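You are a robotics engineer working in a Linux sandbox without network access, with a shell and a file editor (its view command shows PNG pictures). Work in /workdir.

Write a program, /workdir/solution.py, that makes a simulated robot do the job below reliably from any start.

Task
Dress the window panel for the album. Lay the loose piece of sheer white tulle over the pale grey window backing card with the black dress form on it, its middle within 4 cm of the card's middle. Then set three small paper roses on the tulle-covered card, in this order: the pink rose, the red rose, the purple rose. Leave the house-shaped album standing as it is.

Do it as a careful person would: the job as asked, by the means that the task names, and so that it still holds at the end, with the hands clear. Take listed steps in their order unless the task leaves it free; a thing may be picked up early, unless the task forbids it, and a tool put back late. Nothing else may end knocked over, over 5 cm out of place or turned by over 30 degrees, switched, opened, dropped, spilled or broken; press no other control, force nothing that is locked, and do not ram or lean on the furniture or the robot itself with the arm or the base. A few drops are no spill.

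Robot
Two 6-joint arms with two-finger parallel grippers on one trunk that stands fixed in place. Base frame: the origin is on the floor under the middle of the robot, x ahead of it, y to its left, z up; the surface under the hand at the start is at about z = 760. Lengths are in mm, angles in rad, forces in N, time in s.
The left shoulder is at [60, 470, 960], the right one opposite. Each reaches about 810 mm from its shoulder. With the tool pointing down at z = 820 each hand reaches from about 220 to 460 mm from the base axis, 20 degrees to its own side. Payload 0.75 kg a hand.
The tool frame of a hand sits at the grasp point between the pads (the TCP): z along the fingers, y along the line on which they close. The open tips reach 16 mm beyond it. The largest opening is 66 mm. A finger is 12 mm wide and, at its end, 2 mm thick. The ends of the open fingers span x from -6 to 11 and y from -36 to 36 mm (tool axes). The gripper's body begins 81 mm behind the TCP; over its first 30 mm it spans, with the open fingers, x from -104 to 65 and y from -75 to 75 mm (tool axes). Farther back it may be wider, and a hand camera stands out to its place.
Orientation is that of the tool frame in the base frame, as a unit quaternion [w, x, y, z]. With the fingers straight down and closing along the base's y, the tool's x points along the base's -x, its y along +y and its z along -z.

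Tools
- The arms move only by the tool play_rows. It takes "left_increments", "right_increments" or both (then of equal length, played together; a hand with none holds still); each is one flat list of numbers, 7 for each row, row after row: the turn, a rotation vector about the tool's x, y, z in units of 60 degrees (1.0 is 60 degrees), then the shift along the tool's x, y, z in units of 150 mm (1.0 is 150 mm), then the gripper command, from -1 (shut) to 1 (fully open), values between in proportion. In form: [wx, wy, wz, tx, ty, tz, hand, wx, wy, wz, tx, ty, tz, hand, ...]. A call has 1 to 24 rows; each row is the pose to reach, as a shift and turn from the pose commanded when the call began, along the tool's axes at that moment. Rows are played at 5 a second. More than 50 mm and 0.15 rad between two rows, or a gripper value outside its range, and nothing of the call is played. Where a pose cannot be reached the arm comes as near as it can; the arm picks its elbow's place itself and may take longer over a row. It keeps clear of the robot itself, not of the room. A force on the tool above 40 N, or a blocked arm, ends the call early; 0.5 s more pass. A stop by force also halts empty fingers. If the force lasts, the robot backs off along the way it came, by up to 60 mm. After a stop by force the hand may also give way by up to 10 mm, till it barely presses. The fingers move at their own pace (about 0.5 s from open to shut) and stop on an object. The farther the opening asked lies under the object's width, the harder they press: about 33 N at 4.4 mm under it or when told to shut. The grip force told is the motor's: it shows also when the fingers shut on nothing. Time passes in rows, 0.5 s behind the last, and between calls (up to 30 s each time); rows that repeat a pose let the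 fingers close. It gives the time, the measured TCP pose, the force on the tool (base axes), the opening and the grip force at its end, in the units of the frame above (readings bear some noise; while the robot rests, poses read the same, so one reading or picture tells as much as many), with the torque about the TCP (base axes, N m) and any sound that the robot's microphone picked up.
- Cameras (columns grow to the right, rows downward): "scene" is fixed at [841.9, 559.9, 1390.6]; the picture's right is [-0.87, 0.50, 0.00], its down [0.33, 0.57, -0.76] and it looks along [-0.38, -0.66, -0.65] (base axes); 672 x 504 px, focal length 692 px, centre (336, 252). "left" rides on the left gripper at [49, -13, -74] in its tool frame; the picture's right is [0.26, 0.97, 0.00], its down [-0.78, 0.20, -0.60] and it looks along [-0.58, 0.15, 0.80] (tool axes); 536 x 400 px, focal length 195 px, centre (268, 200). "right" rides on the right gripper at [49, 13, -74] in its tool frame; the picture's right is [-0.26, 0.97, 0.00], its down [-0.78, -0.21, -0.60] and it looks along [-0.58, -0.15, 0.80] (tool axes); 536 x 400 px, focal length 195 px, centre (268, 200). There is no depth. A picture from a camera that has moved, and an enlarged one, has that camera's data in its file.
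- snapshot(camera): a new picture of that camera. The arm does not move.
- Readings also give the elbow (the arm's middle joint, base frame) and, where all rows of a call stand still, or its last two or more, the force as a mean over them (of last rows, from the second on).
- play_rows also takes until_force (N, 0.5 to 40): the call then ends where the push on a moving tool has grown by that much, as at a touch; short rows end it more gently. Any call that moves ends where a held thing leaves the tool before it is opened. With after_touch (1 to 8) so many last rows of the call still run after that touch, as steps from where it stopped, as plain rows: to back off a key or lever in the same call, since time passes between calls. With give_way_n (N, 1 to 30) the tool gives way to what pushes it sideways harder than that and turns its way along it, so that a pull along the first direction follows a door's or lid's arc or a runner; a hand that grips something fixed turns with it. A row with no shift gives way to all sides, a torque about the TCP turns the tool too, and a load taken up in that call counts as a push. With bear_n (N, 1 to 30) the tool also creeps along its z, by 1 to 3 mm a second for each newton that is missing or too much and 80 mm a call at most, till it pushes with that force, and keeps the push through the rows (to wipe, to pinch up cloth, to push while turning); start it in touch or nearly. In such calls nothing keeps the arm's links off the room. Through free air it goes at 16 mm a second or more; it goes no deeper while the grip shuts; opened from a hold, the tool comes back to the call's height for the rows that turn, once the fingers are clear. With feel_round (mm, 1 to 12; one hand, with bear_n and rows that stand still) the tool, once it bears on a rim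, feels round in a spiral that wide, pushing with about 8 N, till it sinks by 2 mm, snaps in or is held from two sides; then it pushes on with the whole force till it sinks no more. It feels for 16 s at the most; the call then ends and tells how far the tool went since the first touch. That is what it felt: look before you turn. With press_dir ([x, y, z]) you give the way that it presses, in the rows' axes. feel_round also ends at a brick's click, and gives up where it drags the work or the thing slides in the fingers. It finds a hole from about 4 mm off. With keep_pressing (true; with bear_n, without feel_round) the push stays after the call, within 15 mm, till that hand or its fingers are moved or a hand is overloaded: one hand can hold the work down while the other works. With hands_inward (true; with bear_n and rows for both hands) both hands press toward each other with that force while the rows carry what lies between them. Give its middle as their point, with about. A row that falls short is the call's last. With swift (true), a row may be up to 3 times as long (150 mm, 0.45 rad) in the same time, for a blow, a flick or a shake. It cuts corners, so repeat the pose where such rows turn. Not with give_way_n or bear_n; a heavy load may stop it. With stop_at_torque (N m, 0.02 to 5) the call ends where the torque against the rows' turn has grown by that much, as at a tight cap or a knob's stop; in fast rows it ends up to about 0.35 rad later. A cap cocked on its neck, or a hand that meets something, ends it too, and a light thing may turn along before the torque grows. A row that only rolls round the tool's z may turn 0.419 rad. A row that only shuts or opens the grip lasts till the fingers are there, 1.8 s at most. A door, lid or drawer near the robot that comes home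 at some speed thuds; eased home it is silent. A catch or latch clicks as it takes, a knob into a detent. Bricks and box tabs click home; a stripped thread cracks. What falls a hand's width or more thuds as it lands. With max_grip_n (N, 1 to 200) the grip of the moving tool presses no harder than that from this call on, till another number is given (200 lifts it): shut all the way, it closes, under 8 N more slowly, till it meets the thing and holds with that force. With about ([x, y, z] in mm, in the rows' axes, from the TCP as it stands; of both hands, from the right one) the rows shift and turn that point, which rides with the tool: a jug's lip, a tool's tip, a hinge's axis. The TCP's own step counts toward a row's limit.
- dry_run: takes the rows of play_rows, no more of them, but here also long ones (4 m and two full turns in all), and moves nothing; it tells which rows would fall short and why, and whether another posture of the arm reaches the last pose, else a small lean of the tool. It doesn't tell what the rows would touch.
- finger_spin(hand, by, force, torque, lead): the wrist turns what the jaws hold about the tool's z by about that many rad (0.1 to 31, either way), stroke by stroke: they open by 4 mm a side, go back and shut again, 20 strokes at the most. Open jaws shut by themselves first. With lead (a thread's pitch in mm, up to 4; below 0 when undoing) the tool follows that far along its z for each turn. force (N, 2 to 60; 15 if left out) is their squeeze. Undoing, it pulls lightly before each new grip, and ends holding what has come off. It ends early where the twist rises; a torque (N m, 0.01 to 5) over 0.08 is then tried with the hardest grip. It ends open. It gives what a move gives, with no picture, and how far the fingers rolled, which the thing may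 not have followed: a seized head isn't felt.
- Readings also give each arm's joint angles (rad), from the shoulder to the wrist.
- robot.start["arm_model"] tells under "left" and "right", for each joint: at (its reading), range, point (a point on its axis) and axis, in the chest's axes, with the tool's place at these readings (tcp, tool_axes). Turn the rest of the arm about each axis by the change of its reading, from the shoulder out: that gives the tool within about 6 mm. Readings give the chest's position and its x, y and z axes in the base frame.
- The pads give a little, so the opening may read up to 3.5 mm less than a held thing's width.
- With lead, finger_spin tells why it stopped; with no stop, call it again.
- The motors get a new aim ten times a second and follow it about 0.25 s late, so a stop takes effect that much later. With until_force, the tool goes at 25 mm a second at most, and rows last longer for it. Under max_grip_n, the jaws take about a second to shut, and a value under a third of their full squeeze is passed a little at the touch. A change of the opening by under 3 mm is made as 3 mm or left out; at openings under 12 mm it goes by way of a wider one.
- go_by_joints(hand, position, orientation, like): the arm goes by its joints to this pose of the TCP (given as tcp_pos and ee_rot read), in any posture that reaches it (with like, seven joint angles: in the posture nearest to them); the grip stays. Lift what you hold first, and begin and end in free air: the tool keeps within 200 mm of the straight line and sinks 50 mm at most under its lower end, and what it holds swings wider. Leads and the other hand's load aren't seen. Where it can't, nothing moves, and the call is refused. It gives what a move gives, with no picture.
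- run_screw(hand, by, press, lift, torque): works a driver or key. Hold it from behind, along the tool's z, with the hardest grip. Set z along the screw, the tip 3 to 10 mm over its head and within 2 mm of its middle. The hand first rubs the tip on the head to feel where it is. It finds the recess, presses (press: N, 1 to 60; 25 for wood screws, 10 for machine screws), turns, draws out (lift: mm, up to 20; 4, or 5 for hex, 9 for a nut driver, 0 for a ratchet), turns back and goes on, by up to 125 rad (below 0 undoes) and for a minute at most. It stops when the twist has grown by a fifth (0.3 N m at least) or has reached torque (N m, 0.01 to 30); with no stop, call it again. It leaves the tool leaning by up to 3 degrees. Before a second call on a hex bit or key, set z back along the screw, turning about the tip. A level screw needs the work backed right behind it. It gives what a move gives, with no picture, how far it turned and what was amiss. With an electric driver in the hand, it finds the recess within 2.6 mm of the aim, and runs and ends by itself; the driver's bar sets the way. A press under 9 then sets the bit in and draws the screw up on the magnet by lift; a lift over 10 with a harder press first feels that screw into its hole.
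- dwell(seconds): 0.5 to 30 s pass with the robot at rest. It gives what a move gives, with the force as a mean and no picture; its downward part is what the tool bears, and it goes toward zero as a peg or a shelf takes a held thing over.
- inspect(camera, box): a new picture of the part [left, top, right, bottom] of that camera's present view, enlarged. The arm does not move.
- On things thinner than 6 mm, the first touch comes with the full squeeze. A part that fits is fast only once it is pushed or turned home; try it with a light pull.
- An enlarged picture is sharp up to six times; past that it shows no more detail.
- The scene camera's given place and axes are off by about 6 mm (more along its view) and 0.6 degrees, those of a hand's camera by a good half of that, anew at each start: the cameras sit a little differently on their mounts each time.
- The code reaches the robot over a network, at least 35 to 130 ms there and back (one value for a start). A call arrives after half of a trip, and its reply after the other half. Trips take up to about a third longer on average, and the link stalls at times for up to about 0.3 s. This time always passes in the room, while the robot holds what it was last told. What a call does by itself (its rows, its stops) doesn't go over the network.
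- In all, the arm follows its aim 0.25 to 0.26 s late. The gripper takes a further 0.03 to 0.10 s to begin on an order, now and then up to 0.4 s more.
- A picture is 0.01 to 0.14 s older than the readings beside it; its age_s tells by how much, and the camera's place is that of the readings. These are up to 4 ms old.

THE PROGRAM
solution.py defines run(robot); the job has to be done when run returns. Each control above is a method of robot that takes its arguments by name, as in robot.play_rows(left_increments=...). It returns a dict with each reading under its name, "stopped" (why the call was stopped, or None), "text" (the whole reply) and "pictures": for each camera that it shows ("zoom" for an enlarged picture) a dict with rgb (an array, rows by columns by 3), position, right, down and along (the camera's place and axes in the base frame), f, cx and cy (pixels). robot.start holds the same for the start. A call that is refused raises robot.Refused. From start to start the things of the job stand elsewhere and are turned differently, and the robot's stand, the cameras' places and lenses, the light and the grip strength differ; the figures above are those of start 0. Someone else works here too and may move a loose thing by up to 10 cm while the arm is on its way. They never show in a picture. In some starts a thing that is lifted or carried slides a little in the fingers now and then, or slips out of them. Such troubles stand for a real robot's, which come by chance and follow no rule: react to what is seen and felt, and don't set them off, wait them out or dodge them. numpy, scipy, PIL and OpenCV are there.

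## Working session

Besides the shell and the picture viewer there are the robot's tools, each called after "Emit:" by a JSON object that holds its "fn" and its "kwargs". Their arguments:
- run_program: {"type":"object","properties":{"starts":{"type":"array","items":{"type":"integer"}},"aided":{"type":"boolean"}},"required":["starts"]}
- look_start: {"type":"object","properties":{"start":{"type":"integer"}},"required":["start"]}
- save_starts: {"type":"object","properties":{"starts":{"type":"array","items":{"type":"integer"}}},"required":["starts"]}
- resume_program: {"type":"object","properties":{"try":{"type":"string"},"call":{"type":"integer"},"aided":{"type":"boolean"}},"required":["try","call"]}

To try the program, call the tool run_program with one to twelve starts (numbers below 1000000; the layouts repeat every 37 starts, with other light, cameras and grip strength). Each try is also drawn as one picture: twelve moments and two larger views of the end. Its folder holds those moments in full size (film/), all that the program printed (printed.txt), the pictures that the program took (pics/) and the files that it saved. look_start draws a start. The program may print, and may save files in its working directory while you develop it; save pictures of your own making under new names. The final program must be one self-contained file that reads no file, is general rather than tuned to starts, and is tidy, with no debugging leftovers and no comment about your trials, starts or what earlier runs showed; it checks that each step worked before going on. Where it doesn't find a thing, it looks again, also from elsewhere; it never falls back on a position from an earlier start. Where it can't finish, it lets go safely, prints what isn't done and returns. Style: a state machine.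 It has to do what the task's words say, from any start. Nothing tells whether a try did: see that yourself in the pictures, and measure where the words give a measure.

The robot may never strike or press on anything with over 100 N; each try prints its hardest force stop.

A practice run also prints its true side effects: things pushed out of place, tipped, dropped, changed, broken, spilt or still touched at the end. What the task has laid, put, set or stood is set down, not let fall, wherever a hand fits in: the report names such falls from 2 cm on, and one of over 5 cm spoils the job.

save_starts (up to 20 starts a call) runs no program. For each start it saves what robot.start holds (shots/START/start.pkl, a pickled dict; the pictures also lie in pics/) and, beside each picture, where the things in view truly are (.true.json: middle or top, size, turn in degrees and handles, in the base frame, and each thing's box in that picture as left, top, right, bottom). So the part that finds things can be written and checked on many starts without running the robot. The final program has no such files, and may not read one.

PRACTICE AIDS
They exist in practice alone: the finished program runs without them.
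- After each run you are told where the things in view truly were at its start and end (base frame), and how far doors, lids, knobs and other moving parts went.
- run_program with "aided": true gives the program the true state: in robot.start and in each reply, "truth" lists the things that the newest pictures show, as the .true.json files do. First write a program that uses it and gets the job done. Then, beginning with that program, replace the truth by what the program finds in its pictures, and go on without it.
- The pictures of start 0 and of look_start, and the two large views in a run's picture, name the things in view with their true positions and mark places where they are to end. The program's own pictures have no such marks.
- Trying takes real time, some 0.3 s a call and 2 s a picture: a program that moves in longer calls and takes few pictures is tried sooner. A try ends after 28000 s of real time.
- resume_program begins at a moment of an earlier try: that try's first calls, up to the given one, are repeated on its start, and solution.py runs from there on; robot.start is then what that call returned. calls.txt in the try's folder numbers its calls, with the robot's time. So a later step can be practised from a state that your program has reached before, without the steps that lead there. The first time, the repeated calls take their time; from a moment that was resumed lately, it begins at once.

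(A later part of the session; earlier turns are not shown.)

Emit:
{"fn": "run_program", "kwargs": {"starts": [161,164,155], "aided": true}}

```text
start 161: the program ran to its end; ended at 1128 s after 662 calls; force stops 0; side effects: rose tipped; picture: runs/045_start161/film.png
truly, at the start (base frame, mm): tulle piece middle [304.0, 17.0, 763.0], its own corners [[258.0, 71.0, 760.0], [266.0, -36.0, 760.0], [348.0, -36.0, 760.0], [340.0, 71.0, 760.0]], 100% lying open; window backing top [467.0, 22.0, 763.0], turned -92.0 degrees; paper rose middle [326.0, 228.0, 764.0], turned 15.0 degrees; paper rose middle [633.0, 219.0, 764.0], turned 162.0 degrees; paper rose middle [339.0, 111.0, 764.0], turned -2.0 degrees; mini album middle [626.0, -208.0, 866.0], turned 49.0 degrees; craft mat top [527.0, -68.0, 761.0], turned -90.0 degrees; window backing middle [467.0, 22.0, 762.0], turned -90.0 degrees; large tulle bow knot middle [615.0, -263.0, 954.0], turned to -0.2 degrees (shut 0.0, open 188.0); dotted album page middle [624.0, -208.0, 850.0], turned to 2.7 degrees (shut 0.0, open 255.0); large tulle bow middle [618.0, -272.0, 956.0], its own corners [[663.0, -235.0, 946.0], [611.0, -283.0, 978.0], [602.0, -297.0, 923.0], [579.0, -308.0, 932.0]], 37% lying open; flowered album page middle [635.0, -221.0, 850.0], turned to 9.6 degrees (shut 0.0, open 255.0); striped album page middle [636.0, -227.0, 847.0], turned to 8.5 degrees (shut 0.0, open 255.0); small tulle bow knot middle [683.0, -209.0, 954.0], turned to -0.1 degrees (shut 0.0, open 188.0); small tulle bow middle [686.0, -212.0, 969.0], its own corners [[674.0, -235.0, 995.0], [688.0, -219.0, 999.0], [706.0, -203.0, 994.0], [666.0, -241.0, 987.0]], 23% lying open; album cover middle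 [659.0, -249.0, 860.0], turned to 24.8 degrees (shut 0.0, open 255.0)
truly, at the end (base frame, mm): tulle piece middle [481.0, 22.0, 767.0], its own corners [[442.0, 80.0, 764.0], [442.0, -28.0, 763.0], [511.0, -37.0, 768.0], [523.0, 68.0, 762.0]], 99% lying open; window backing top [468.0, 17.0, 763.0], turned -92.0 degrees; paper rose middle [463.0, 52.0, 769.0], turned 27.0 degrees; paper rose middle [633.0, 219.0, 764.0], turned 162.0 degrees; paper rose middle [339.0, 111.0, 764.0], turned -2.0 degrees; mini album middle [627.0, -212.0, 866.0], turned 49.0 degrees; large tulle bow middle [620.0, -276.0, 956.0], its own corners [[664.0, -239.0, 946.0], [613.0, -287.0, 978.0], [604.0, -300.0, 923.0], [580.0, -312.0, 932.0]], 32% lying open; large tulle bow knot middle [617.0, -267.0, 954.0], turned to -0.2 degrees (shut 0.0, open 188.0); album cover middle [661.0, -253.0, 860.0], turned to 24.9 degrees (shut 0.0, open 255.0); striped album page middle [637.0, -230.0, 847.0], turned to 6.8 degrees (shut 0.0, open 255.0); flowered album page middle [636.0, -224.0, 850.0], turned to 8.8 degrees (shut 0.0, open 255.0); dotted album page middle [625.0, -211.0, 850.0], turned to 2.6 degrees (shut 0.0, open 255.0); small tulle bow middle [688.0, -216.0, 969.0], its own corners [[676.0, -239.0, 995.0], [690.0, -223.0, 999.0], [708.0, -207.0, 994.0], [668.0, -245.0, 987.0]], 22% lying open
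truly, parts that move: large tulle bow knot turns from 0 (shut) to 188 (open) degrees: -0.2 at the start, -0.2 to -0.2 on the way, -0.2 at the end; dotted album page turns from 0 (shut) to 255 (open) degrees: 2.7 at the start, 2.6 to 2.7 on the way, 2.6 at the end; flowered album page turns from 0 (shut) to 255 (open) degrees: 9.6 at the start, 8.8 to 9.7 on the way, 8.8 at the end; striped album page turns from 0 (shut) to 255 (open) degrees: 8.5 at the start, 6.8 to 8.5 on the way, 6.8 at the end; small tulle bow knot turns from 0 (shut) to 188 (open) degrees: -0.1 at the start, -0.1 to -0.1 on the way, -0.1 at the end; album cover turns from 0 (shut) to 255 (open) degrees: 24.8 at the start, 24.8 to 24.9 on the way, 24.9 at the end; desk lamp head turns from 0 (shut) to 50 (open) degrees: 0 at the start, 0 to 0 on the way, 0 at the end
Not done: set the pink rose, set the red rose, set the purple rose (the step 'examine rose' keeps failing).

start 164: the program ran to its end; ended at 584 s after 357 calls; force stops 0; side effects: rose tipped; rose was dropped, not set down; rose was dropped, not set down; picture: runs/045_start164/film.png
truly, at the start (base frame, mm): tulle piece middle [304.0, -33.0, 763.0], its own corners [[258.0, 21.0, 760.0], [266.0, -86.0, 760.0], [348.0, -86.0, 760.0], [340.0, 21.0, 760.0]], 100% lying open; window backing top [467.0, -28.0, 763.0], turned -92.0 degrees; paper rose middle [363.0, 275.0, 764.0], turned -63.0 degrees; paper rose middle [589.0, 214.0, 764.0], turned -121.0 degrees; paper rose middle [478.0, 306.0, 764.0], turned 61.0 degrees; mini album middle [607.0, -309.0, 866.0], turned 161.0 degrees; small tulle bow middle [588.0, -252.0, 969.0], its own corners [[613.0, -254.0, 995.0], [593.0, -248.0, 999.0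], [571.0, -236.0, 994.0], [622.0, -259.0, 987.0]], 23% lying open; small tulle bow knot middle [586.0, -256.0, 954.0], turned to -0.0 degrees (shut 0.0, open 188.0); large tulle bow knot middle [662.0, -298.0, 954.0], turned to -0.1 degrees (shut 0.0, open 188.0); dotted album page middle [607.0, -311.0, 850.0], turned to 2.8 degrees (shut 0.0, open 255.0); window backing middle [467.0, -28.0, 762.0], turned -90.0 degrees; flowered album page middle [615.0, -295.0, 850.0], turned to 9.6 degrees (shut 0.0, open 255.0); album cover middle [632.0, -263.0, 860.0], turned to 24.8 degrees (shut 0.0, open 255.0); striped album page middle [621.0, -292.0, 847.0], turned to 8.4 degrees (shut 0.0, open 255.0); large tulle bow middle [669.0, -291.0, 956.0], its own corners [[618.0, -265.0, 946.0], [682.0, -294.0, 978.0], [698.0, -297.0, 924.0], [718.0, -314.0, 932.0]], 32% lying open; card tag middle [758.0, 180.0, 761.0], turned -92.0 degrees
truly, at the end (base frame, mm): tulle piece middle [464.0, -29.0, 766.0], its own corners [[415.0, 22.0, 764.0], [434.0, -84.0, 763.0], [504.0, -81.0, 766.0], [497.0, 24.0, 764.0]], 100% lying open; window backing top [467.0, -28.0, 763.0], turned -92.0 degrees; paper rose middle [449.0, -3.0, 768.0], turned 134.0 degrees; paper rose middle [456.0, -29.0, 772.0], turned 36.0 degrees; paper rose middle [478.0, 306.0, 764.0], turned 61.0 degrees; mini album middle [607.0, -309.0, 866.0], turned 161.0 degrees; small tulle bow middle [588.0, -252.0, 969.0], its own corners [[613.0, -254.0, 995.0], [593.0, -248.0, 999.0], [571.0, -236.0, 994.0], [622.0, -259.0, 987.0]], 23% lying open; small tulle bow knot middle [586.0, -256.0, 954.0], turned to -0.0 degrees (shut 0.0, open 188.0); window frame middle [554.0, 555.0, 761.0], turned -93.0 degrees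; dotted album page middle [607.0, -311.0, 850.0], turned to 2.8 degrees (shut 0.0, open 255.0); large tulle bow knot middle [662.0, -298.0, 954.0], turned to -0.1 degrees (shut 0.0, open 188.0); flowered album page middle [615.0, -295.0, 850.0], turned to 9.6 degrees (shut 0.0, open 255.0); striped album page middle [621.0, -292.0, 847.0], turned to 8.4 degrees (shut 0.0, open 255.0); large tulle bow middle [669.0, -291.0, 956.0], its own corners [[618.0, -265.0, 946.0], [682.0, -294.0, 978.0], [698.0, -297.0, 924.0], [718.0, -314.0, 932.0]], 32% lying open; album cover middle [632.0, -263.0, 860.0], turned to 24.8 degrees (shut 0.0, open 255.0); powdered tag middle [538.0, 715.0, 761.0], turned -4.0 degrees
truly, parts that move: small tulle bow knot turns from 0 (shut) to 188 (open) degrees: -0 at the start, -0 to -0 on the way, -0 at the end; large tulle bow knot turns from 0 (shut) to 188 (open) degrees: -0.1 at the start, -0.1 to -0.1 on the way, -0.1 at the end; dotted album page turns from 0 (shut) to 255 (open) degrees: 2.8 at the start, 2.8 to 2.8 on the way, 2.8 at the end; flowered album page turns from 0 (shut) to 255 (open) degrees: 9.6 at the start, 9.6 to 9.6 on the way, 9.6 at the end; album cover turns from 0 (shut) to 255 (open) degrees: 24.8 at the start, 24.8 to 24.8 on the way, 24.8 at the end; striped album page turns from 0 (shut) to 255 (open) degrees: 8.4 at the start, 8.4 to 8.4 on the way, 8.4 at the end; striped photo flap turns from 0 (shut) to 165 (open) degrees: 0 at the start, 0 to 0 on the way, 0 at the end; desk lamp head turns from 0 (shut) to 50 (open) degrees: 0 at the start, 0 to 0 on the way, 0 at the end
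Not done: set the red rose, set the purple rose (the red rose is lost).

start 155: the program ran to its end; ended at 654 s after 391 calls; force stops 0; side effects: none; picture: runs/045_start155/film.png
truly, at the start (base frame, mm): tulle piece middle [298.0, -203.0, 763.0], its own corners [[303.0, -132.0, 760.0], [234.0, -214.0, 760.0], [291.0, -272.0, 760.0], [361.0, -190.0, 760.0]], 100% lying open; window backing top [416.0, -315.0, 763.0], turned -137.0 degrees; paper rose middle [404.0, -127.0, 764.0], turned -78.0 degrees; paper rose middle [736.0, -213.0, 764.0], turned 136.0 degrees; paper rose middle [580.0, -75.0, 764.0], turned 139.0 degrees; mini album middle [378.0, -567.0, 866.0], turned -8.0 degrees; window backing middle [416.0, -315.0, 762.0], turned -135.0 degrees; craft mat top [395.0, -421.0, 761.0], turned -135.0 degrees; large tulle bow middle [320.0, -597.0, 956.0], its own corners [[376.0, -613.0, 946.0], [307.0, -597.0, 978.0], [291.0, -596.0, 923.0], [268.0, -583.0, 932.0]], 33% lying open; dotted album page middle [377.0, -566.0, 850.0], turned to 2.8 degrees (shut 0.0, open 255.0); flowered album page middle [372.0, -582.0, 850.0], turned to 9.6 degrees (shut 0.0, open 255.0); striped album page middle [367.0, -587.0, 847.0], turned to 8.4 degrees (shut 0.0, open 255.0); small tulle bow middle [408.0, -620.0, 969.0], its own corners [[383.0, -623.0, 995.0], [403.0, -625.0, 999.0], [427.0, -632.0, 994.0], [373.0, -620.0, 987.0]], 23% lying open; album cover middle [362.0, -618.0, 860.0], turned to 24.8 degrees (shut 0.0, open 255.0)
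truly, at the end (base frame, mm): tulle piece middle [408.0, -321.0, 775.0], its own corners [[358.0, -340.0, 798.0], [411.0, -262.0, 764.0], [447.0, -283.0, 790.0], [397.0, -370.0, 800.0]], 74% lying open; window backing top [411.0, -317.0, 763.0], turned -137.0 degrees; paper rose middle [423.0, -290.0, 769.0], turned -15.0 degrees; paper rose middle [746.0, -210.0, 764.0], turned 132.0 degrees; paper rose middle [580.0, -75.0, 764.0], turned 139.0 degrees; mini album middle [378.0, -567.0, 866.0], turned -8.0 degrees; large tulle bow knot middle [326.0, -589.0, 954.0], turned to -0.3 degrees (shut 0.0, open 188.0); large tulle bow middle [320.0, -597.0, 955.0], its own corners [[376.0, -613.0, 946.0], [307.0, -597.0, 977.0], [291.0, -596.0, 923.0], [268.0, -583.0, 932.0]], 33% lying open; small tulle bow middle [408.0, -620.0, 969.0], its own corners [[383.0, -623.0, 995.0], [403.0, -625.0, 998.0], [427.0, -632.0, 994.0], [373.0, -620.0, 987.0]], 23% lying open; dotted album page middle [378.0, -565.0, 850.0], turned to 2.4 degrees (shut 0.0, open 255.0); flowered album page middle [372.0, -582.0, 850.0], turned to 9.5 degrees (shut 0.0, open 255.0); striped album page middle [368.0, -586.0, 847.0], turned to 8.0 degrees (shut 0.0, open 255.0); album cover middle [362.0, -618.0, 860.0], turned to 25.0 degrees (shut 0.0, open 255.0); craft mat top [395.0, -421.0, 761.0], turned -135.0 degrees; window backing middle [411.0, -317.0, 762.0], turned -135.0 degrees
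truly, parts that move: dotted album page turns from 0 (shut) to 255 (open) degrees: 2.8 at the start, 2.4 to 2.8 on the way, 2.4 at the end; flowered album page turns from 0 (shut) to 255 (open) degrees: 9.6 at the start, 9.5 to 9.6 on the way, 9.5 at the end; striped album page turns from 0 (shut) to 255 (open) degrees: 8.4 at the start, 8 to 8.4 on the way, 8 at the end; album cover turns from 0 (shut) to 255 (open) degrees: 24.8 at the start, 24.8 to 25 on the way, 25 at the end; large tulle bow knot turns from 0 (shut) to 188 (open) degrees: -0.3 at the start, -0.3 to -0.3 on the way, -0.3 at the end; small tulle bow knot turns from 0 (shut) to 188 (open) degrees: -0.1 at the start, -0.1 to -0.1 on the way, -0.1 at the end; desk lamp head turns from 0 (shut) to 50 (open) degrees: 0 at the start, 0 to 0 on the way, 0 at the end; tool case lid turns from 0 (shut) to 108 (open) degrees: -0 at the start, -0 to -0 on the way, -0 at the end
Not done: set the red rose, set the purple rose (the red rose is out of reach).
```

```bash
cd /workdir && cp /tmp/solution_041.py solution.py && python dev/rlog.py '045*'
```

```text
045_start155 PT P 
  pink-side-mat [51,34,82]74/74 [53,12,81]74/74 RIGHT (23>23) g6.5 [33,85,34]180/180 [10,80,27]180/180 RIGHT (48>-42) g30.8 g18.8 [90,26,77]0/0 [88,7,66]0/0 P 
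  pink-flip-panel [25,86,31]180/180 [12,81,28]180/180 RIGHT (23>23) g17.7 [0,87,38] [37,88,35]180/163 [6,88,29]180/163 RIGHT (48>-42) g1.5 [82,29,79]0/7 [83,7,69]0/7 P SET [81,0,67] P SET PT P SET [80,0,65] P 
  red-side-far P 
  red-side-panel P [85,37,77]0/0 [86,38,64]0/0 P Not done: set the red rose, set the purple rose (the red rose is out of reach). 

045_start161 PT P 
  pink-side-mat [57,33,84]74/74 [55,13,80]74/74 RIGHT (19>23) g18.7 [68,23,84]74/74 [59,18,82]74/74 RIGHT (-22>48) g18.4 [84,36,77]0/0 [86,7,67]0/0 P 
  pink-flip-panel [23,87,31]180/180 [9,87,26]180/180 RIGHT (19>23) g18.5 [0,88,31] [35,89,35]180/175 [8,88,27]180/175 RIGHT (-42>48) [35,89,35]180/175 [6,88,27]180/175 RIGHT (-42>48) [35,89,35]180/175 [6,88,27]180/175 RIGHT (-42>48) [36,89,35]180/175 [6,88,27]180/175 RIGHT (-42>48) [35,89,35]180/175 [6,88,27]180/175 RIGHT (-42>48) [35,89,35]180/175 [5,88,27]180/175 RIGHT (-42>48) [36,89,36]180/175 [6,88,27]180/175 RIGHT (-42>48) [36,88,35]180/175 [6,88,27]180/175 RIGHT (-42>48) [35,89,35]180/175 [6,88,27]180/175 RIGHT (-42>48) [36,89,35]180/175 [6,88,27]180/175 RIGHT (-42>48) [36,89,36]180/175 [6,88,27]180/175 RIGHT (-42>48) [35,89,35]180/175 [6,88,27]180/175 RIGHT (-42>48) [35,89,35]180/175 [7,88,27]180/175 RIGHT (-42>48) [35,89,36]180/175 [6,88,27]180/175 RIGHT (-42>48) [36,88,35]180/175 [6,88,27]180/175 RIGHT (-42>48) [36,89,35]180/175 [7,88,27]180/175 RIGHT (-42>48) [35,89,36]180/175 [6,88,27]180/175 RIGHT (-42>48) [36,88,35]180/175 [6,88,27]180/175 RIGHT (-42>48) [36,89,36]180/175 [5,88,27]180/175 RIGHT (-42>48) [35,87,35]180/175 [11,88,28]180/175 RIGHT (-42>48) [36,89,35]180/175 [6,88,27]180/175 RIGHT (-42>48) [36,89,35]180/175 [5,88,27]180/175 RIGHT (-42>48) [35,89,35]180/175 [6,88,27]180/175 RIGHT (-42>48) [35,89,36]180/175 [6,88,27]180/175 RIGHT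 (-42>48) [36,88,36]180/175 [6,88,27]180/175 RIGHT (-42>48) [35,89,36]180/175 [6,88,27]180/175 RIGHT (-42>48) [35,88,35]180/175 [7,88,27]180/175 RIGHT (-42>48) [35,89,35]180/175 [6,88,27]180/175 RIGHT (-42>48) [36,89,35]180/175 [6,88,27]180/175 RIGHT (-42>48) [35,89,35]180/175 [6,88,27]180/175 RIGHT (-42>48) [36,89,36]180/175 [6,88,27]180/175 RIGHT (-42>48) [35,88,35]180/175 [7,88,27]180/175 RIGHT (-42>48) [35,89,35]180/175 [6,88,27]180/175 RIGHT (-42>48) [35,89,35]180/175 [6,88,27]180/175 RIGHT (-42>48) [35,89,35]180/175 [7,88,27]180/175 RIGHT (-42>48) [36,89,35]180/175 [6,88,27]180/175 RIGHT (-42>48) Not done: set the pink rose, set the red rose, set the purple rose (the step 'examine rose' keeps failing). 

045_start164 PT P 
  pink-side-mat [62,18,80]74/74 [56,12,78]74/74 RIGHT (23>23) g6.4 [23,88,33]180/180 [10,87,26]180/180 RIGHT (-42>48) g18.4 [88,33,74]0/0 [87,5,64]0/0 P 
  pink-flip-panel [87,34,75]0/0 [87,6,63]0/0 P SET [84,0,77] P 
  red-side-far [53,35,85]74/74 WRONG(12) [54,13,84]74/74 RIGHT (19>23) g6.4 [91,33,81]0/0 [93,5,67]0/0 P 
  red-side-panel [50,33,82]74/74 [54,11,83]74/74 RIGHT (19>23) g19.1 [83,3,77] [51,1,61] [50,24,60]74/66 WRONG(12) FIND Not done: set the red rose, set the purple rose (the red rose is lost). 
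```

```bash
cd /workdir && cmp solution.py /tmp/solution_041.py && echo same && ls src && wc -l src/*.py && cat src/j_job.py
```

```text
same
a_head.py
b_card.py
c_match.py
d_rose.py
e_tulle.py
f_kin.py
g_arm.py
h_eyes.py
i_plan.py
j_job.py
  133 src/a_head.py
   74 src/b_card.py
   86 src/c_match.py
  130 src/d_rose.py
   73 src/e_tulle.py
   45 src/f_kin.py
  148 src/g_arm.py
  156 src/h_eyes.py
  107 src/i_plan.py
  565 src/j_job.py
 1517 total


# ---------------------------------------------------------------- the job

TABLE_MIDDLE = np.array([450.0, 0.0])
LONGEST_REACH = 750.0
ROSE_RANGE = 520.0
LOOK_Z = TABLE_Z + 150
WORK_LEAN = np.radians(27)
PINCH_POINT = np.array([12.0, -22.0])
PINCH_OPENINGS = (32.0, 33.0, 35.0, 38.0)
PINCH_CANT = np.radians(0.3)
CANT_STEP = np.radians(0.5)
MOST_CANT = np.radians(2.0)
PINCH_PRESS = 7.0
TULLE_RELEASE = 30.0
TULLE_MATCH = 0.5
TULLE_HELD = 1.1
EMPTY_GRIP = 0.25
TULLE_TOLERANCE = 26.0
ROSE_OPENING = 38.0
ROSE_GRIP = 8.0
ROSE_PITCH = 29.0
ROSE_MATCH = 0.6
EASY_REACH = 430.0
MOST_VISITS = 16
STEPS = ["lay the tulle"] + ["set the %s rose" % colour for colour in ROSE_ORDER]


class Unfinished(Exception):
    """The job can't go on."""


def round_rose(place, height, heading, lean):
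    """The stance that has the fingers' pads on both sides of a rose."""
    return Stance(place + 7 * np.sin(lean) * toward(heading), height, heading, lean)


class Job:
    """The state machine. Each state is a method that returns the next state, or None when all is done."""

    def __init__(self, robot):
        self.robot = robot
        self.arms = [Arm(robot, side) for side in ("left", "right")]
        self.arm = self.eyes = self.planner = None
        self.lookouts = []
        self.panorama = []
        self.card = self.approach = self.overlook = self.bare = None
        self.tulle = self.transfer = self.crease = None
        self.not_tulle = []
        self.empty_pinches = 0
        self.empty_pinch = None
        self.cant_trim = 0.0
        self.tulle_is_laid = False
        self.roses = {}
        self.homes = {}
        self.upset = set()
        self.colour = self.posture = None
        self.going_home = False
        self.steps_done = 0
        self.visits = Counter()

    def run(self):
        state = self.clear_the_view
        try:
            while state is not None:
                self.visits[state, self.steps_done] += 1
                note("STATE", state.__name__)
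                if self.visits[state, self.steps_done] > MOST_VISITS:
                    raise Unfinished("the step '%s' keeps failing" % state.__name__.replace("_", " "))
                state = state()
        except (Unfinished, self.robot.Refused) as reason:
            print("Not done: %s (%s)." % (", ".join(STEPS[self.steps_done:]), reason))
        finally:
            self.withdraw()

    def withdraw(self):
        """Set down whatever is still held, and take the hand away."""
        if self.arm is None:
            return
        if self.arm.asked_opening == 0:
            self.arm.lower(self.arm.stance.at(CARD_Z + 5), CARD_Z)
            self.arm.grip(ROSE_OPENING)
        self.planner.travel(Stance(self.arm.linkage.shoulder[:2] + [270, 0], CLEAR_Z, 0.0, 0.0))

    # ---- looking

    def look_at(self, spot, height=LOOK_Z, heading=None, lean=0.0):
        """A hand picture of the spot, as a list that is empty where the hand can't get there."""
        stance = self.planner.viewpoint(spot, height, self.arm.outward(spot) if heading is None else heading, lean)
        return self.look_from(stance) if stance else []

    def look_from(self, stance):
        if not self.planner.travel(stance):
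            return []
        if self.arm.asked_opening < FULL_OPENING:
            self.arm.grip(FULL_OPENING)
        return [self.eyes.hand()]

    def zoom_at(self, spot, radius):
        return [self.eyes.zoom(spot, radius)] if self.eyes.scene_is_tied else []

    def pan(self, spot):
        """Hand pictures from high above, turning from left to right."""
        shoulder, outward = self.arm.linkage.shoulder[:2], self.arm.outward(spot)
        place = shoulder + np.clip(norm(spot - shoulder) - 150, 340, 440) * toward(outward)
        return [view for swing in np.radians([75, 45, 15, -15, -45, -75])
                for view in self.look_from(Stance(place, CLEAR_Z, outward + swing, np.radians(20)))]

    def view_card(self):
        """Pictures of the card, always from the same stance so that they can be compared. Notes where it lies."""
        stance, spot = self.overlook
        views = self.look_from(stance) or self.look_from(stance)
        if not views:
            raise Unfinished("the hand can't get to look at the card")
        views += self.zoom_at(spot, 150)
        self.card = self.card_in(views)
        return Glance(views, self.card)

    def card_in(self, views):
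        """The card as these views show it, or as last seen where things hide its dress form."""
        angles = self.card.angle + np.radians(np.arange(-60, 61, 10))
        seen = [find_card(view, self.card.middle, 120, angles) for view in views]
        note("  card", seen, self.card)
        return next((card for card in seen if card.score > CARD_MATCH and np.cos(card.angle - self.card.angle) > 0), self.card)

    def surface_at(self, place):
        return CARD_Z + 1 if depth_inside(place, self.card, CARD_SIZE) > -5 else TABLE_Z

    # ---- getting ready

    def clear_the_view(self):
        for arm in self.arms:
            rest(arm)
        scene = View(self.robot.snapshot(camera="scene")["pictures"]["scene"])
        card = find_card(scene, TABLE_MIDDLE, 600)
        self.card = card if card.score > CARD_MATCH else None
        roses = colours_by_table([blossom for blossom in find_blossoms(scene, TABLE_MIDDLE, 620)
                                  if min(arm.distance(blossom.place) for arm in self.arms) < LONGEST_REACH])
        places = [rose.place for rose in roses.values()] + [self.card.middle if self.card else TABLE_MIDDLE]
        note("  first", card, places)
        for arm in sorted(self.arms, key=lambda arm: sum(arm.distance(place) for place in places)):
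            self.lookouts += [(arm, places[-1]), (arm, arm.linkage.shoulder[:2] + [400, 0])]
        return self.look_around

    def look_around(self):
        if not self.lookouts:
            raise Unfinished("the card wasn't found")
        if self.arm is not None:
            rest(self.arm)
        self.arm, spot = self.lookouts.pop(0)
        self.eyes, self.planner = Eyes(self.robot, self.arm), Planner(self.arm)
        self.panorama = self.pan(spot)
        views = self.look_at(spot, CLEAR_Z)
        for view in views + self.panorama:
            self.card = find_card(view, spot, 300)
            if self.card.score > CARD_MATCH and self.arm.distance(self.card.middle) < LONGEST_REACH:
                return self.calibrate
        return self.look_around

    def calibrate(self):
        high_views = self.panorama[2:4] + self.look_at(self.card.middle, CLEAR_Z)
        for view in self.panorama:
            self.eyes.tie_by_fingertips(view)
        for view in high_views + [self.eyes.zoom(self.card.middle, 190)]:
            self.card = self.eyes.tie_by_card(view, self.card)
        self.map_tall_things()
        for height, swing, lean in ((140, 0, 10), (110, 40, 15), (100, -40, 20), (85, 0, 35)):
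            for view in self.look_at(self.card.middle, TABLE_Z + height, self.approach + np.radians(swing), np.radians(lean)):
                self.eyes.tie_by_fingertips(view)
                self.card = self.eyes.tie_by_card(view, self.card)
        agreeing = self.eyes.tie_by_texture(self.card.middle)
        note("cal", agreeing, len(self.eyes.card_sightings), len(self.eyes.tip_sightings), self.eyes.scene_is_tied, np.degrees(self.eyes.errors[:6]), self.eyes.errors[9:12])
        if agreeing < 50:
            return self.look_around
        self.map_tall_things()
        stance = self.planner.viewpoint(self.card.middle, LOOK_Z, self.approach, 0.0)
        if stance is None:
            return self.look_around
        self.overlook = stance, self.card.middle
        self.bare = self.view_card()
        return self.search_tulle

    def map_tall_things(self):
        """Note what stands on the table, and the side from which the card is best reached."""
        views = [self.eyes.correct(view) for view in self.panorama]
        self.planner.avoid([raised_points(first, second) for first, second in zip(views, views[1:])])
        outward = self.arm.outward(self.card.middle)
        stances = [Stance(self.card.middle, CARD_Z, outward + swing, lean)
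                   for swing in np.radians(np.arange(-120, 121, 10)) for lean in WORK_LEAN + np.radians([0, 10, 20])]
        self.approach = min(stances, key=lambda stance: self.planner.cost(stance) + 0.5 * (stance.heading - outward) ** 2
                            + 10 * (stance.lean - WORK_LEAN) ** 2).heading
        note("  tall", self.planner.tall_things.n, "approach", np.degrees(self.approach))

    # ---- the tulle

    def search_tulle(self):
        if self.tulle is not None:
            self.panorama = self.pan(self.card.middle)
        views = self.panorama + [self.eyes.scene()]
        grid = Grid(self.card.middle, 380, 2.0)
        possible = (self.arm.distance(grid.xy) < LONGEST_REACH) & (grid.xy[..., 0] > STAND_CORNER[0])
        for place in self.not_tulle[-3:]:
            possible &= norm(grid.xy - place) > 30
        self.tulle = fit_tulle(outline_evidence(views, grid, self.card), grid, lambda angle: 1.0 - possible)
        note("  tulle?", self.tulle)
        return self.locate_tulle

    def locate_tulle(self):
        """Look closely with both cameras; the hand's picture counts alone where the album hides the tulle from the other."""
        expected = self.tulle.middle
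        grid = Grid(expected, 190, 1.5)
        from_card = norm(expected - self.card.middle)
        change = change_evidence(self.bare, self.view_card(), grid) if from_card < 135 else 0.0
        views = self.look_at(expected) + self.zoom_at(expected, 150) if from_card > 70 else []
        seen = max((refit_tulle(change + outline_evidence(chosen, grid, self.card), grid, self.tulle) for chosen in (views, views[:1])),
                   key=lambda sheet: sheet.score)
        note("  tulle", seen, "expected", expected, "off card", norm(seen.middle - self.card.middle))
        if seen.score < TULLE_MATCH:
            self.not_tulle.append(expected)
            return self.search_tulle
        self.tulle = seen
        self.tulle_is_laid = norm(seen.middle - self.card.middle) < TULLE_TOLERANCE
        if not self.tulle_is_laid:
            return self.pinch_tulle
        return self.choose_step if self.roses else self.sort_roses

    def plan_tulle(self):
        """The stances that pinch a lengthwise fold of the tulle, and lay it square on the card."""
        twist = wrap(2 * (self.card.angle - self.tulle.angle)) / 2
        angle = self.card.angle - twist
        offset = plane_turn(angle) @ PINCH_POINT
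        plans = []
        for side in (-1, 1):
            heading = angle + side * np.pi / 2
            takes = [(30 * (lean - WORK_LEAN) ** 2, Stance(self.tulle.middle + offset, TABLE_Z, heading, lean, side * PINCH_CANT))
                     for lean in np.radians(np.arange(7, 46, 4))]
            lays = [(4 * skew ** 2, Stance(self.card.middle + plane_turn(twist + skew) @ offset, CARD_Z, heading + twist + skew, lean))
                    for lean in np.radians(np.arange(7, 48, 4)) for skew in np.radians(np.arange(-90, 91, 10))]
            pair = self.planner.best_pair(takes, lays, lambda take, lay: 30 * (take.lean - lay.lean) ** 2)
            if pair:
                plans.append((sum(map(self.planner.cost, pair)) + 4 * (pair[1].heading - heading - twist) ** 2, pair))
        if not plans:
            raise Unfinished("the tulle is out of reach")
        return min(plans, key=lambda plan: plan[0])[1]

    def levelled(self, take):
        """Both fingertips have to bear on the tulle. In an empty pinch it follows the lower one, which is then raised."""
        if self.empty_pinch is not None:
            dragged = (take.place - self.empty_pinch.place) @ toward(self.empty_pinch.heading + np.pi / 2)
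            self.cant_trim = np.clip(self.cant_trim - CANT_STEP * np.clip(dragged / 8, -1, 1), -MOST_CANT, MOST_CANT)
            note("NB dragged", dragged, np.degrees(self.cant_trim))
            self.empty_pinch = None
        return take._replace(cant=take.cant + self.cant_trim)

    def pinch_tulle(self):
        take, lay = self.plan_tulle()
        take = self.levelled(take)
        self.arm.grip(PINCH_OPENINGS[self.empty_pinches % len(PINCH_OPENINGS)])
        if not self.planner.travel(take.at(TABLE_Z + 24)):
            return self.locate_tulle
        if norm(self.tulle.middle - self.card.middle) > 130:
            grid = Grid(self.tulle.middle, 190, 2.0)
            evidence = outline_evidence([self.eyes.hand()] + self.zoom_at(self.tulle.middle, 150), grid, self.card)
            seen = refit_tulle(evidence, grid, self.tulle)
            note("  still", seen)
            if norm(seen.middle - self.tulle.middle) > 8:
                self.tulle = seen if seen.score > TULLE_MATCH else self.tulle
                return self.locate_tulle
        self.transfer = take, lay
        self.arm.lower(take.at(TABLE_Z - 8), self.surface_at(take.place), PINCH_PRESS)
        self.arm.grip(0)
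        if self.arm.opening < TULLE_HELD:
            self.empty_pinch = take
        note("  pinch", self.arm.opening, self.arm.stance.height)
        if self.arm.move(take.at(CARRY_Z), pace=8) and self.arm.opening > TULLE_HELD:
            return self.lay_tulle
        self.empty_pinches += 1
        self.release_tulle(take)
        return self.locate_tulle

    def lay_tulle(self):
        take, lay = self.transfer
        carried = self.arm.move(lay.at(CARRY_Z), pace=12)
        card = self.card_in([self.eyes.hand()] + self.zoom_at(self.card.middle, 150))
        following = lay._replace(place=lay.place + card.middle - self.card.middle)
        if carried and norm(following.place - lay.place) > 12 and self.planner.cost(following) < UNSAFE:
            self.card, self.transfer = card, (take, following)
            return self.lay_tulle
        self.release_tulle(lay if carried else self.arm.stance)
        hand = self.arm.stance
        twist = hand.heading - take.heading
        self.tulle = Sheet(hand.place + plane_turn(twist) @ (self.tulle.middle - take.place), self.tulle.angle + twist, 0.0)
        self.crease = self.card.angle
        return self.locate_tulle

    def release_tulle(self, stance):
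        surface = self.surface_at(stance.place)
        if self.arm.opening > EMPTY_GRIP:
            self.arm.lower(stance.at(surface + 3), surface)
        self.arm.grip(TULLE_RELEASE)
        self.arm.move(stance.at(TABLE_Z + 60), pace=10)

    # ---- the roses

    @property
    def rose(self):
        return self.roses[self.colour]

    @property
    def other_roses(self):
        return [rose for colour, rose in self.roses.items() if colour != self.colour]

    def note_rose(self, colour, place):
        self.roses[colour] = self.roses[colour]._replace(place=place)

    def recognise(self, colour, blossoms, leeway):
        """The blossom that is this rose: the one on its known place, else the nearest one of its shade, else None."""
        rose = self.roses[colour]
        blossoms = sorted(blossoms, key=lambda blossom: norm(blossom.place - rose.place))
        if blossoms and norm(blossoms[0].place - rose.place) < leeway:
            return blossoms[0]
        others = [other for other in self.roses.values() if other is not rose]
        for blossom in blossoms:
            unlike = abs(blossom.warmth - rose.warmth)
            if unlike < 0.6 and all(norm(blossom.place - other.place) > 12 and unlike < abs(blossom.warmth - other.warmth) + 0.1
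                                    for other in others):
                return blossom
        return None

    def scan_for_roses(self, glimpses, likely):
        """Look at the glimpses, then all over the table from the likely place outward. Yield what each picture confirms."""
        raster = self.card.middle + np.array([(x, y) for x in (-180, 20, 220) for y in (-400, -200, 0, 200, 400)])
        settled = []
        for spot in [glimpse.place for glimpse in glimpses] + sorted(raster, key=lambda spot: norm(spot - likely)):
            if self.arm.distance(spot) > LONGEST_REACH or any(norm(spot - place) < 14 for place in settled):
                continue
            for swing in (0.0, 0.6):
                views = self.look_at(spot, CLEAR_Z, self.arm.outward(spot) + swing, swing / 2)
                seen = [blossom for view in views for blossom in find_blossoms(view, spot, 220)]
                sure, unsure = [], []
                for blossom in seen:
                    (sure if any(confirms(blossom, glimpse) for glimpse in glimpses) else unsure).append(blossom)
                note("  rose?", spot, [b[:4] for b in sure[:4]], [b[:2] for b in unsure[:2]])
                yield sure
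                glimpses = glimpses + seen
                settled += [blossom.place for blossom in sure if norm(blossom.place - spot) < 100]
                if not unsure or unsure[0].strength < CLEAR_BLOSSOM:
                    break
                spot = unsure[0].place

    def sort_roses(self):
        views = self.panorama + [self.eyes.scene()]
        glimpses = distinct(blossom for view in views for blossom in find_blossoms(view, self.card.middle, ROSE_RANGE))
        found = []
        blind_spot = self.panorama[0].position[:2]
        for blossoms in self.scan_for_roses(glimpses[:6], blind_spot):
            found = distinct(found + blossoms)
            self.roses = colours_by_rank([blossom for blossom in found if blossom.strength > CLEAR_BLOSSOM])
            if self.roses:
                return self.choose_step
        self.roses = colours_by_rank(found) or colours_by_table(found)
        return self.choose_step

    def find_rose(self):
        glimpses = find_blossoms(self.eyes.scene(), self.card.middle, ROSE_RANGE)
        for blossoms in self.scan_for_roses([self.rose] + glimpses[:4], self.rose.place):
            seen = self.recognise(self.colour, blossoms, 12)
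            if seen:
                self.note_rose(self.colour, seen.place)
                return self.choose_step
        raise Unfinished("the %s rose is lost" % self.colour)

    def on_panel(self, rose):
        return depth_inside(rose.place, self.card, CARD_SIZE) > 8 and depth_inside(rose.place, self.tulle, TULLE_SIZE) > 0

    def by_panel(self, rose):
        return max(depth_inside(rose.place, self.card, CARD_SIZE), depth_inside(rose.place, self.tulle, TULLE_SIZE)) > -12

    def choose_step(self):
        """Go on with the first step that doesn't hold. Roses on the panel before their turn go back to where they lay."""
        holds = [self.tulle_is_laid] + [colour in self.roses and self.on_panel(self.roses[colour]) for colour in ROSE_ORDER]
        if self.upset:
            self.colour = min(self.upset)
            return self.examine_rose
        if all(holds):
            return None
        self.steps_done = holds.index(False)
        early = [colour for colour in ROSE_ORDER[self.steps_done:] if colour in self.homes and self.by_panel(self.roses[colour])]
        if not early and not self.tulle_is_laid:
            return self.locate_tulle
        self.going_home = bool(early)
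        self.colour = early[-1] if early else ROSE_ORDER[self.steps_done - 1]
        if self.colour not in self.roses:
            raise Unfinished("the %s rose wasn't found" % self.colour)
        return self.pick_rose

    def rose_spot(self):
        """The roses stand in a row clear of the crease, which begins on the side away from the dress form."""
        across = toward(self.tulle.angle)
        across *= -1 if self.crease is not None and across @ toward(self.crease) < 0 else 1
        along = plane_turn(np.pi / 2) @ across
        along *= 1 if along @ toward(self.card.angle + np.pi / 2) > 0 else -1
        middle = (2 * self.card.middle + self.tulle.middle) / 3
        spots = [middle + aside * across + step * ROSE_PITCH * along for aside in (-13, 11) for step in (1, 0, -0.2, -1, -1.2)]
        return max(spots, key=lambda spot: min([ROSE_WIDTH + 4] + [norm(spot - rose.place) for rose in self.other_roses]))

    def crowding(self, stance):
        """How badly the open fingers would come down on the other roses."""
        fingers = stance.place + np.outer([-1, 1], toward(stance.heading + np.pi / 2)) * (ROSE_OPENING / 2 + 2)
        return sum((max(0, 21 - norm(fingers - other.place).min()) / 3) ** 2 for other in self.other_roses)

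    def plan_rose(self):
        leans = np.radians(np.arange(7, 48, 4))
        takes = [round_rose(self.rose.place, self.surface_at(self.rose.place) + 1, heading, lean)
                 for heading in np.radians(np.arange(0, 360, 15)) for lean in leans]
        spot = self.homes[self.colour] if self.going_home else self.rose_spot()
        approach = self.arm.outward(spot) if self.going_home else self.approach
        puts = [round_rose(spot, self.surface_at(spot), approach + swing, lean)
                for swing in np.radians(np.arange(-30, 31, 10)) for lean in leans[2:]]
        pair = self.planner.best_pair(
            [(self.crowding(take), take) for take in takes],
            [(self.crowding(put) + 3 * (put.heading - approach) ** 2 + 20 * (put.lean - WORK_LEAN) ** 2, put) for put in puts],
            lambda take, put: 20 * (take.lean - put.lean) ** 2 + 0.1 * wrap(take.heading - put.heading) ** 2)
        if pair is None:
            raise Unfinished("the %s rose is out of reach" % self.colour)
        return pair

    def pick_rose(self):
        take, put = self.plan_rose()
        self.arm.grip(ROSE_OPENING)
        for height, tolerance in ((70, 20), (22, 5)):
            if not self.planner.travel(take.at(take.height + height)):
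                return self.find_rose
            expected = self.rose.place
            seen = self.recognise(self.colour, find_blossoms(self.eyes.hand(), expected, 130, self.surface_at(expected)), 12)
            note("  rose", height, expected, seen and seen[:4])
            if not seen:
                return self.find_rose
            self.note_rose(self.colour, seen.place)
            if norm(seen.place - expected) > tolerance:
                return self.pick_rose
            take = take._replace(place=take.place + seen.place - expected)
        self.transfer = take, put
        self.homes.setdefault(self.colour, self.rose.place)
        return self.set_rose if self.lift_rose(take) else self.examine_rose

    def lift_rose(self, take):
        """Shut gently, easing the fingertips off the table where they rub on it. True if the rose comes up."""
        for _ in range(5 if self.arm.lower(take, take.height - 1) else 0):
            self.arm.grip(0, ROSE_GRIP)
            note("  grip", self.arm.opening, self.arm.stance.height)
            if self.arm.opening < ROSE_WIDTH + 1.5:
                break
            self.arm.ease(2.0)
        return self.arm.move(take.at(CARRY_Z), pace=8) and self.holds_rose()

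    def holds_rose(self):
        return ROSE_WIDTH - 14 < self.arm.opening < ROSE_WIDTH + 3

    def carry_rose(self, put, gap):
        """Let the rose go this far (mm) over the stance, or wherever the hand was stopped. True if it got there."""
        arrived = self.arm.move(put.at(CARRY_Z), pace=18) and self.holds_rose()
        if self.holds_rose():
            arrived &= self.arm.lower((put if arrived else self.arm.stance).at(put.height + gap), put.height)
        note("  release", self.arm.opening, self.arm.stance.height, peek())
        self.note_rose(self.colour, self.arm.stance.place)
        self.arm.grip(ROSE_WIDTH + 9)
        self.arm.move(self.arm.stance.at(TABLE_Z + 55), pace=8)
        return arrived

    def set_rose(self):
        """The rose is let go just over the springy tulle, which can jump away if it is pressed."""
        take, put = self.transfer
        if not self.carry_rose(put, (1 if self.going_home else 8) + 11 * abs(np.sin(put.lean - take.lean))):
            self.upset.add(self.colour)
        return self.check_panel

    def check_panel(self):
        """See where the tulle and the roses on it lie now, and whether these stand."""
        glance = self.view_card()
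        sightings = [find_blossoms(view, self.card.middle, 170, CARD_Z + 1) for view in glance.views]
        expected = [colour for colour, rose in self.roses.items() if self.by_panel(rose)]
        for colour in expected:
            seen = next(filter(None, (self.recognise(colour, blossoms, 13) for blossoms in sightings)), None)
            note("  check", self.roses[colour].place, seen and seen[:4])
            if seen:
                self.note_rose(colour, seen.place)
        for colour in expected:
            posture = self.posture_in(glance.views, colour, 6)
            if posture.tilt > 0 or posture.score < ROSE_MATCH:
                self.upset.add(colour)
        grid = Grid(self.card.middle, 190, 1.5)
        evidence = change_evidence(self.bare, glance, grid) * clear_of(grid, self.roses.values(), ROSE_WIDTH)
        tulle = refit_tulle(evidence, grid, self.tulle)
        note("  tulle", tulle, "off card", norm(tulle.middle - self.card.middle))
        self.tulle = tulle if tulle.score > 0 else self.tulle
        self.tulle_is_laid = tulle.score > 0 and norm(tulle.middle - self.card.middle) < TULLE_TOLERANCE + 8
        return self.choose_step

    # ---- a rose that has fallen

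    def posture_in(self, views, colour, reach):
        place = self.roses[colour].place
        return find_posture(views, place, reach, self.surface_at(place), [self.roses[other] for other in self.roses if other != colour])

    def examine_rose(self):
        """Find where the rose has got to, then see from nearby and from several sides how it lies."""
        self.upset.add(self.colour)
        for height, reach, swings in ((LOOK_Z, 110, (-0.4, 0.4)), (TABLE_Z + 55, 10, (1.0, 0.0, -1.0))):
            place = self.rose.place
            views = [view for swing in swings for view in self.look_at(place, height, self.arm.outward(place) + swing)]
            self.posture = self.posture_in(views, self.colour, reach)
            note("  lies", self.posture.place, np.degrees(self.posture[1:3]), self.posture.score, len(views))
            if self.posture.score < ROSE_MATCH:
                return self.find_rose
            self.note_rose(self.colour, self.posture.place)
        if self.posture.tilt > 0:
            return self.right_rose
        self.upset.remove(self.colour)
        return self.choose_step

    def free_spot(self):
        """A place between the card and where the roses were found that is easy to reach and has room round it."""
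        def merit(spot):
            room = [norm(spot - rose.place) for rose in self.other_roses] + [-depth_inside(spot, self.card, CARD_SIZE), 110]
            return min(room) - 0.5 * abs(self.arm.distance(spot) - EASY_REACH)

        corners = [self.homes.get(colour, rose.place) for colour, rose in self.roses.items()] + [self.card.middle]
        return max((spot for ends in combinations(corners, 2) for spot in np.linspace(*ends, 9)), key=merit)

    def plan_righting(self):
        """The stances that bring the rose to a free spot and, by their change of lean, nearest to upright."""
        def options(place, headings):
            stances = [round_rose(place, self.surface_at(place) + 1, heading, lean)
                       for heading in headings for lean in np.radians(np.arange(-42, 49, 10))]
            return [(self.crowding(stance) + stance.lean ** 2 + UNSAFE * sweeps_panel(stance), stance) for stance in stances]

        def sweeps_panel(stance):
            body = stance.place - 130 * np.sign(stance.lean) * toward(stance.heading)
            return abs(stance.lean) > np.radians(35) and depth_inside(body, self.card, CARD_SIZE) > -40

        def tilt_left(take, put):
            share = np.cos(take.heading - facing) if on_side else 1.0
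            return abs(wrap(tilt - share * (put.lean - take.lean)))

        place, tilt, facing, _ = self.posture
        on_side, all_round = tilt == SIDE_TILT, np.radians(np.arange(0, 360, 30))
        pair = self.planner.best_pair(
            options(place, facing + all_round[::3] if on_side else all_round), options(self.free_spot(), all_round),
            lambda take, put: 10 * (tilt_left(take, put) - tilt + SIDE_TILT) + 0.1 * wrap(take.heading - put.heading) ** 2)
        if pair is None:
            raise Unfinished("the %s rose can't be turned upright" % self.colour)
        return pair

    def right_rose(self):
        take, put = self.plan_righting()
        self.arm.grip(ROSE_OPENING)
        if self.planner.travel(take.at(CARRY_Z)) and self.lift_rose(take):
            self.carry_rose(put, 2 if self.posture.tilt == SIDE_TILT else 9)
        return self.examine_rose


def run(robot):
    Job(robot).run()
```

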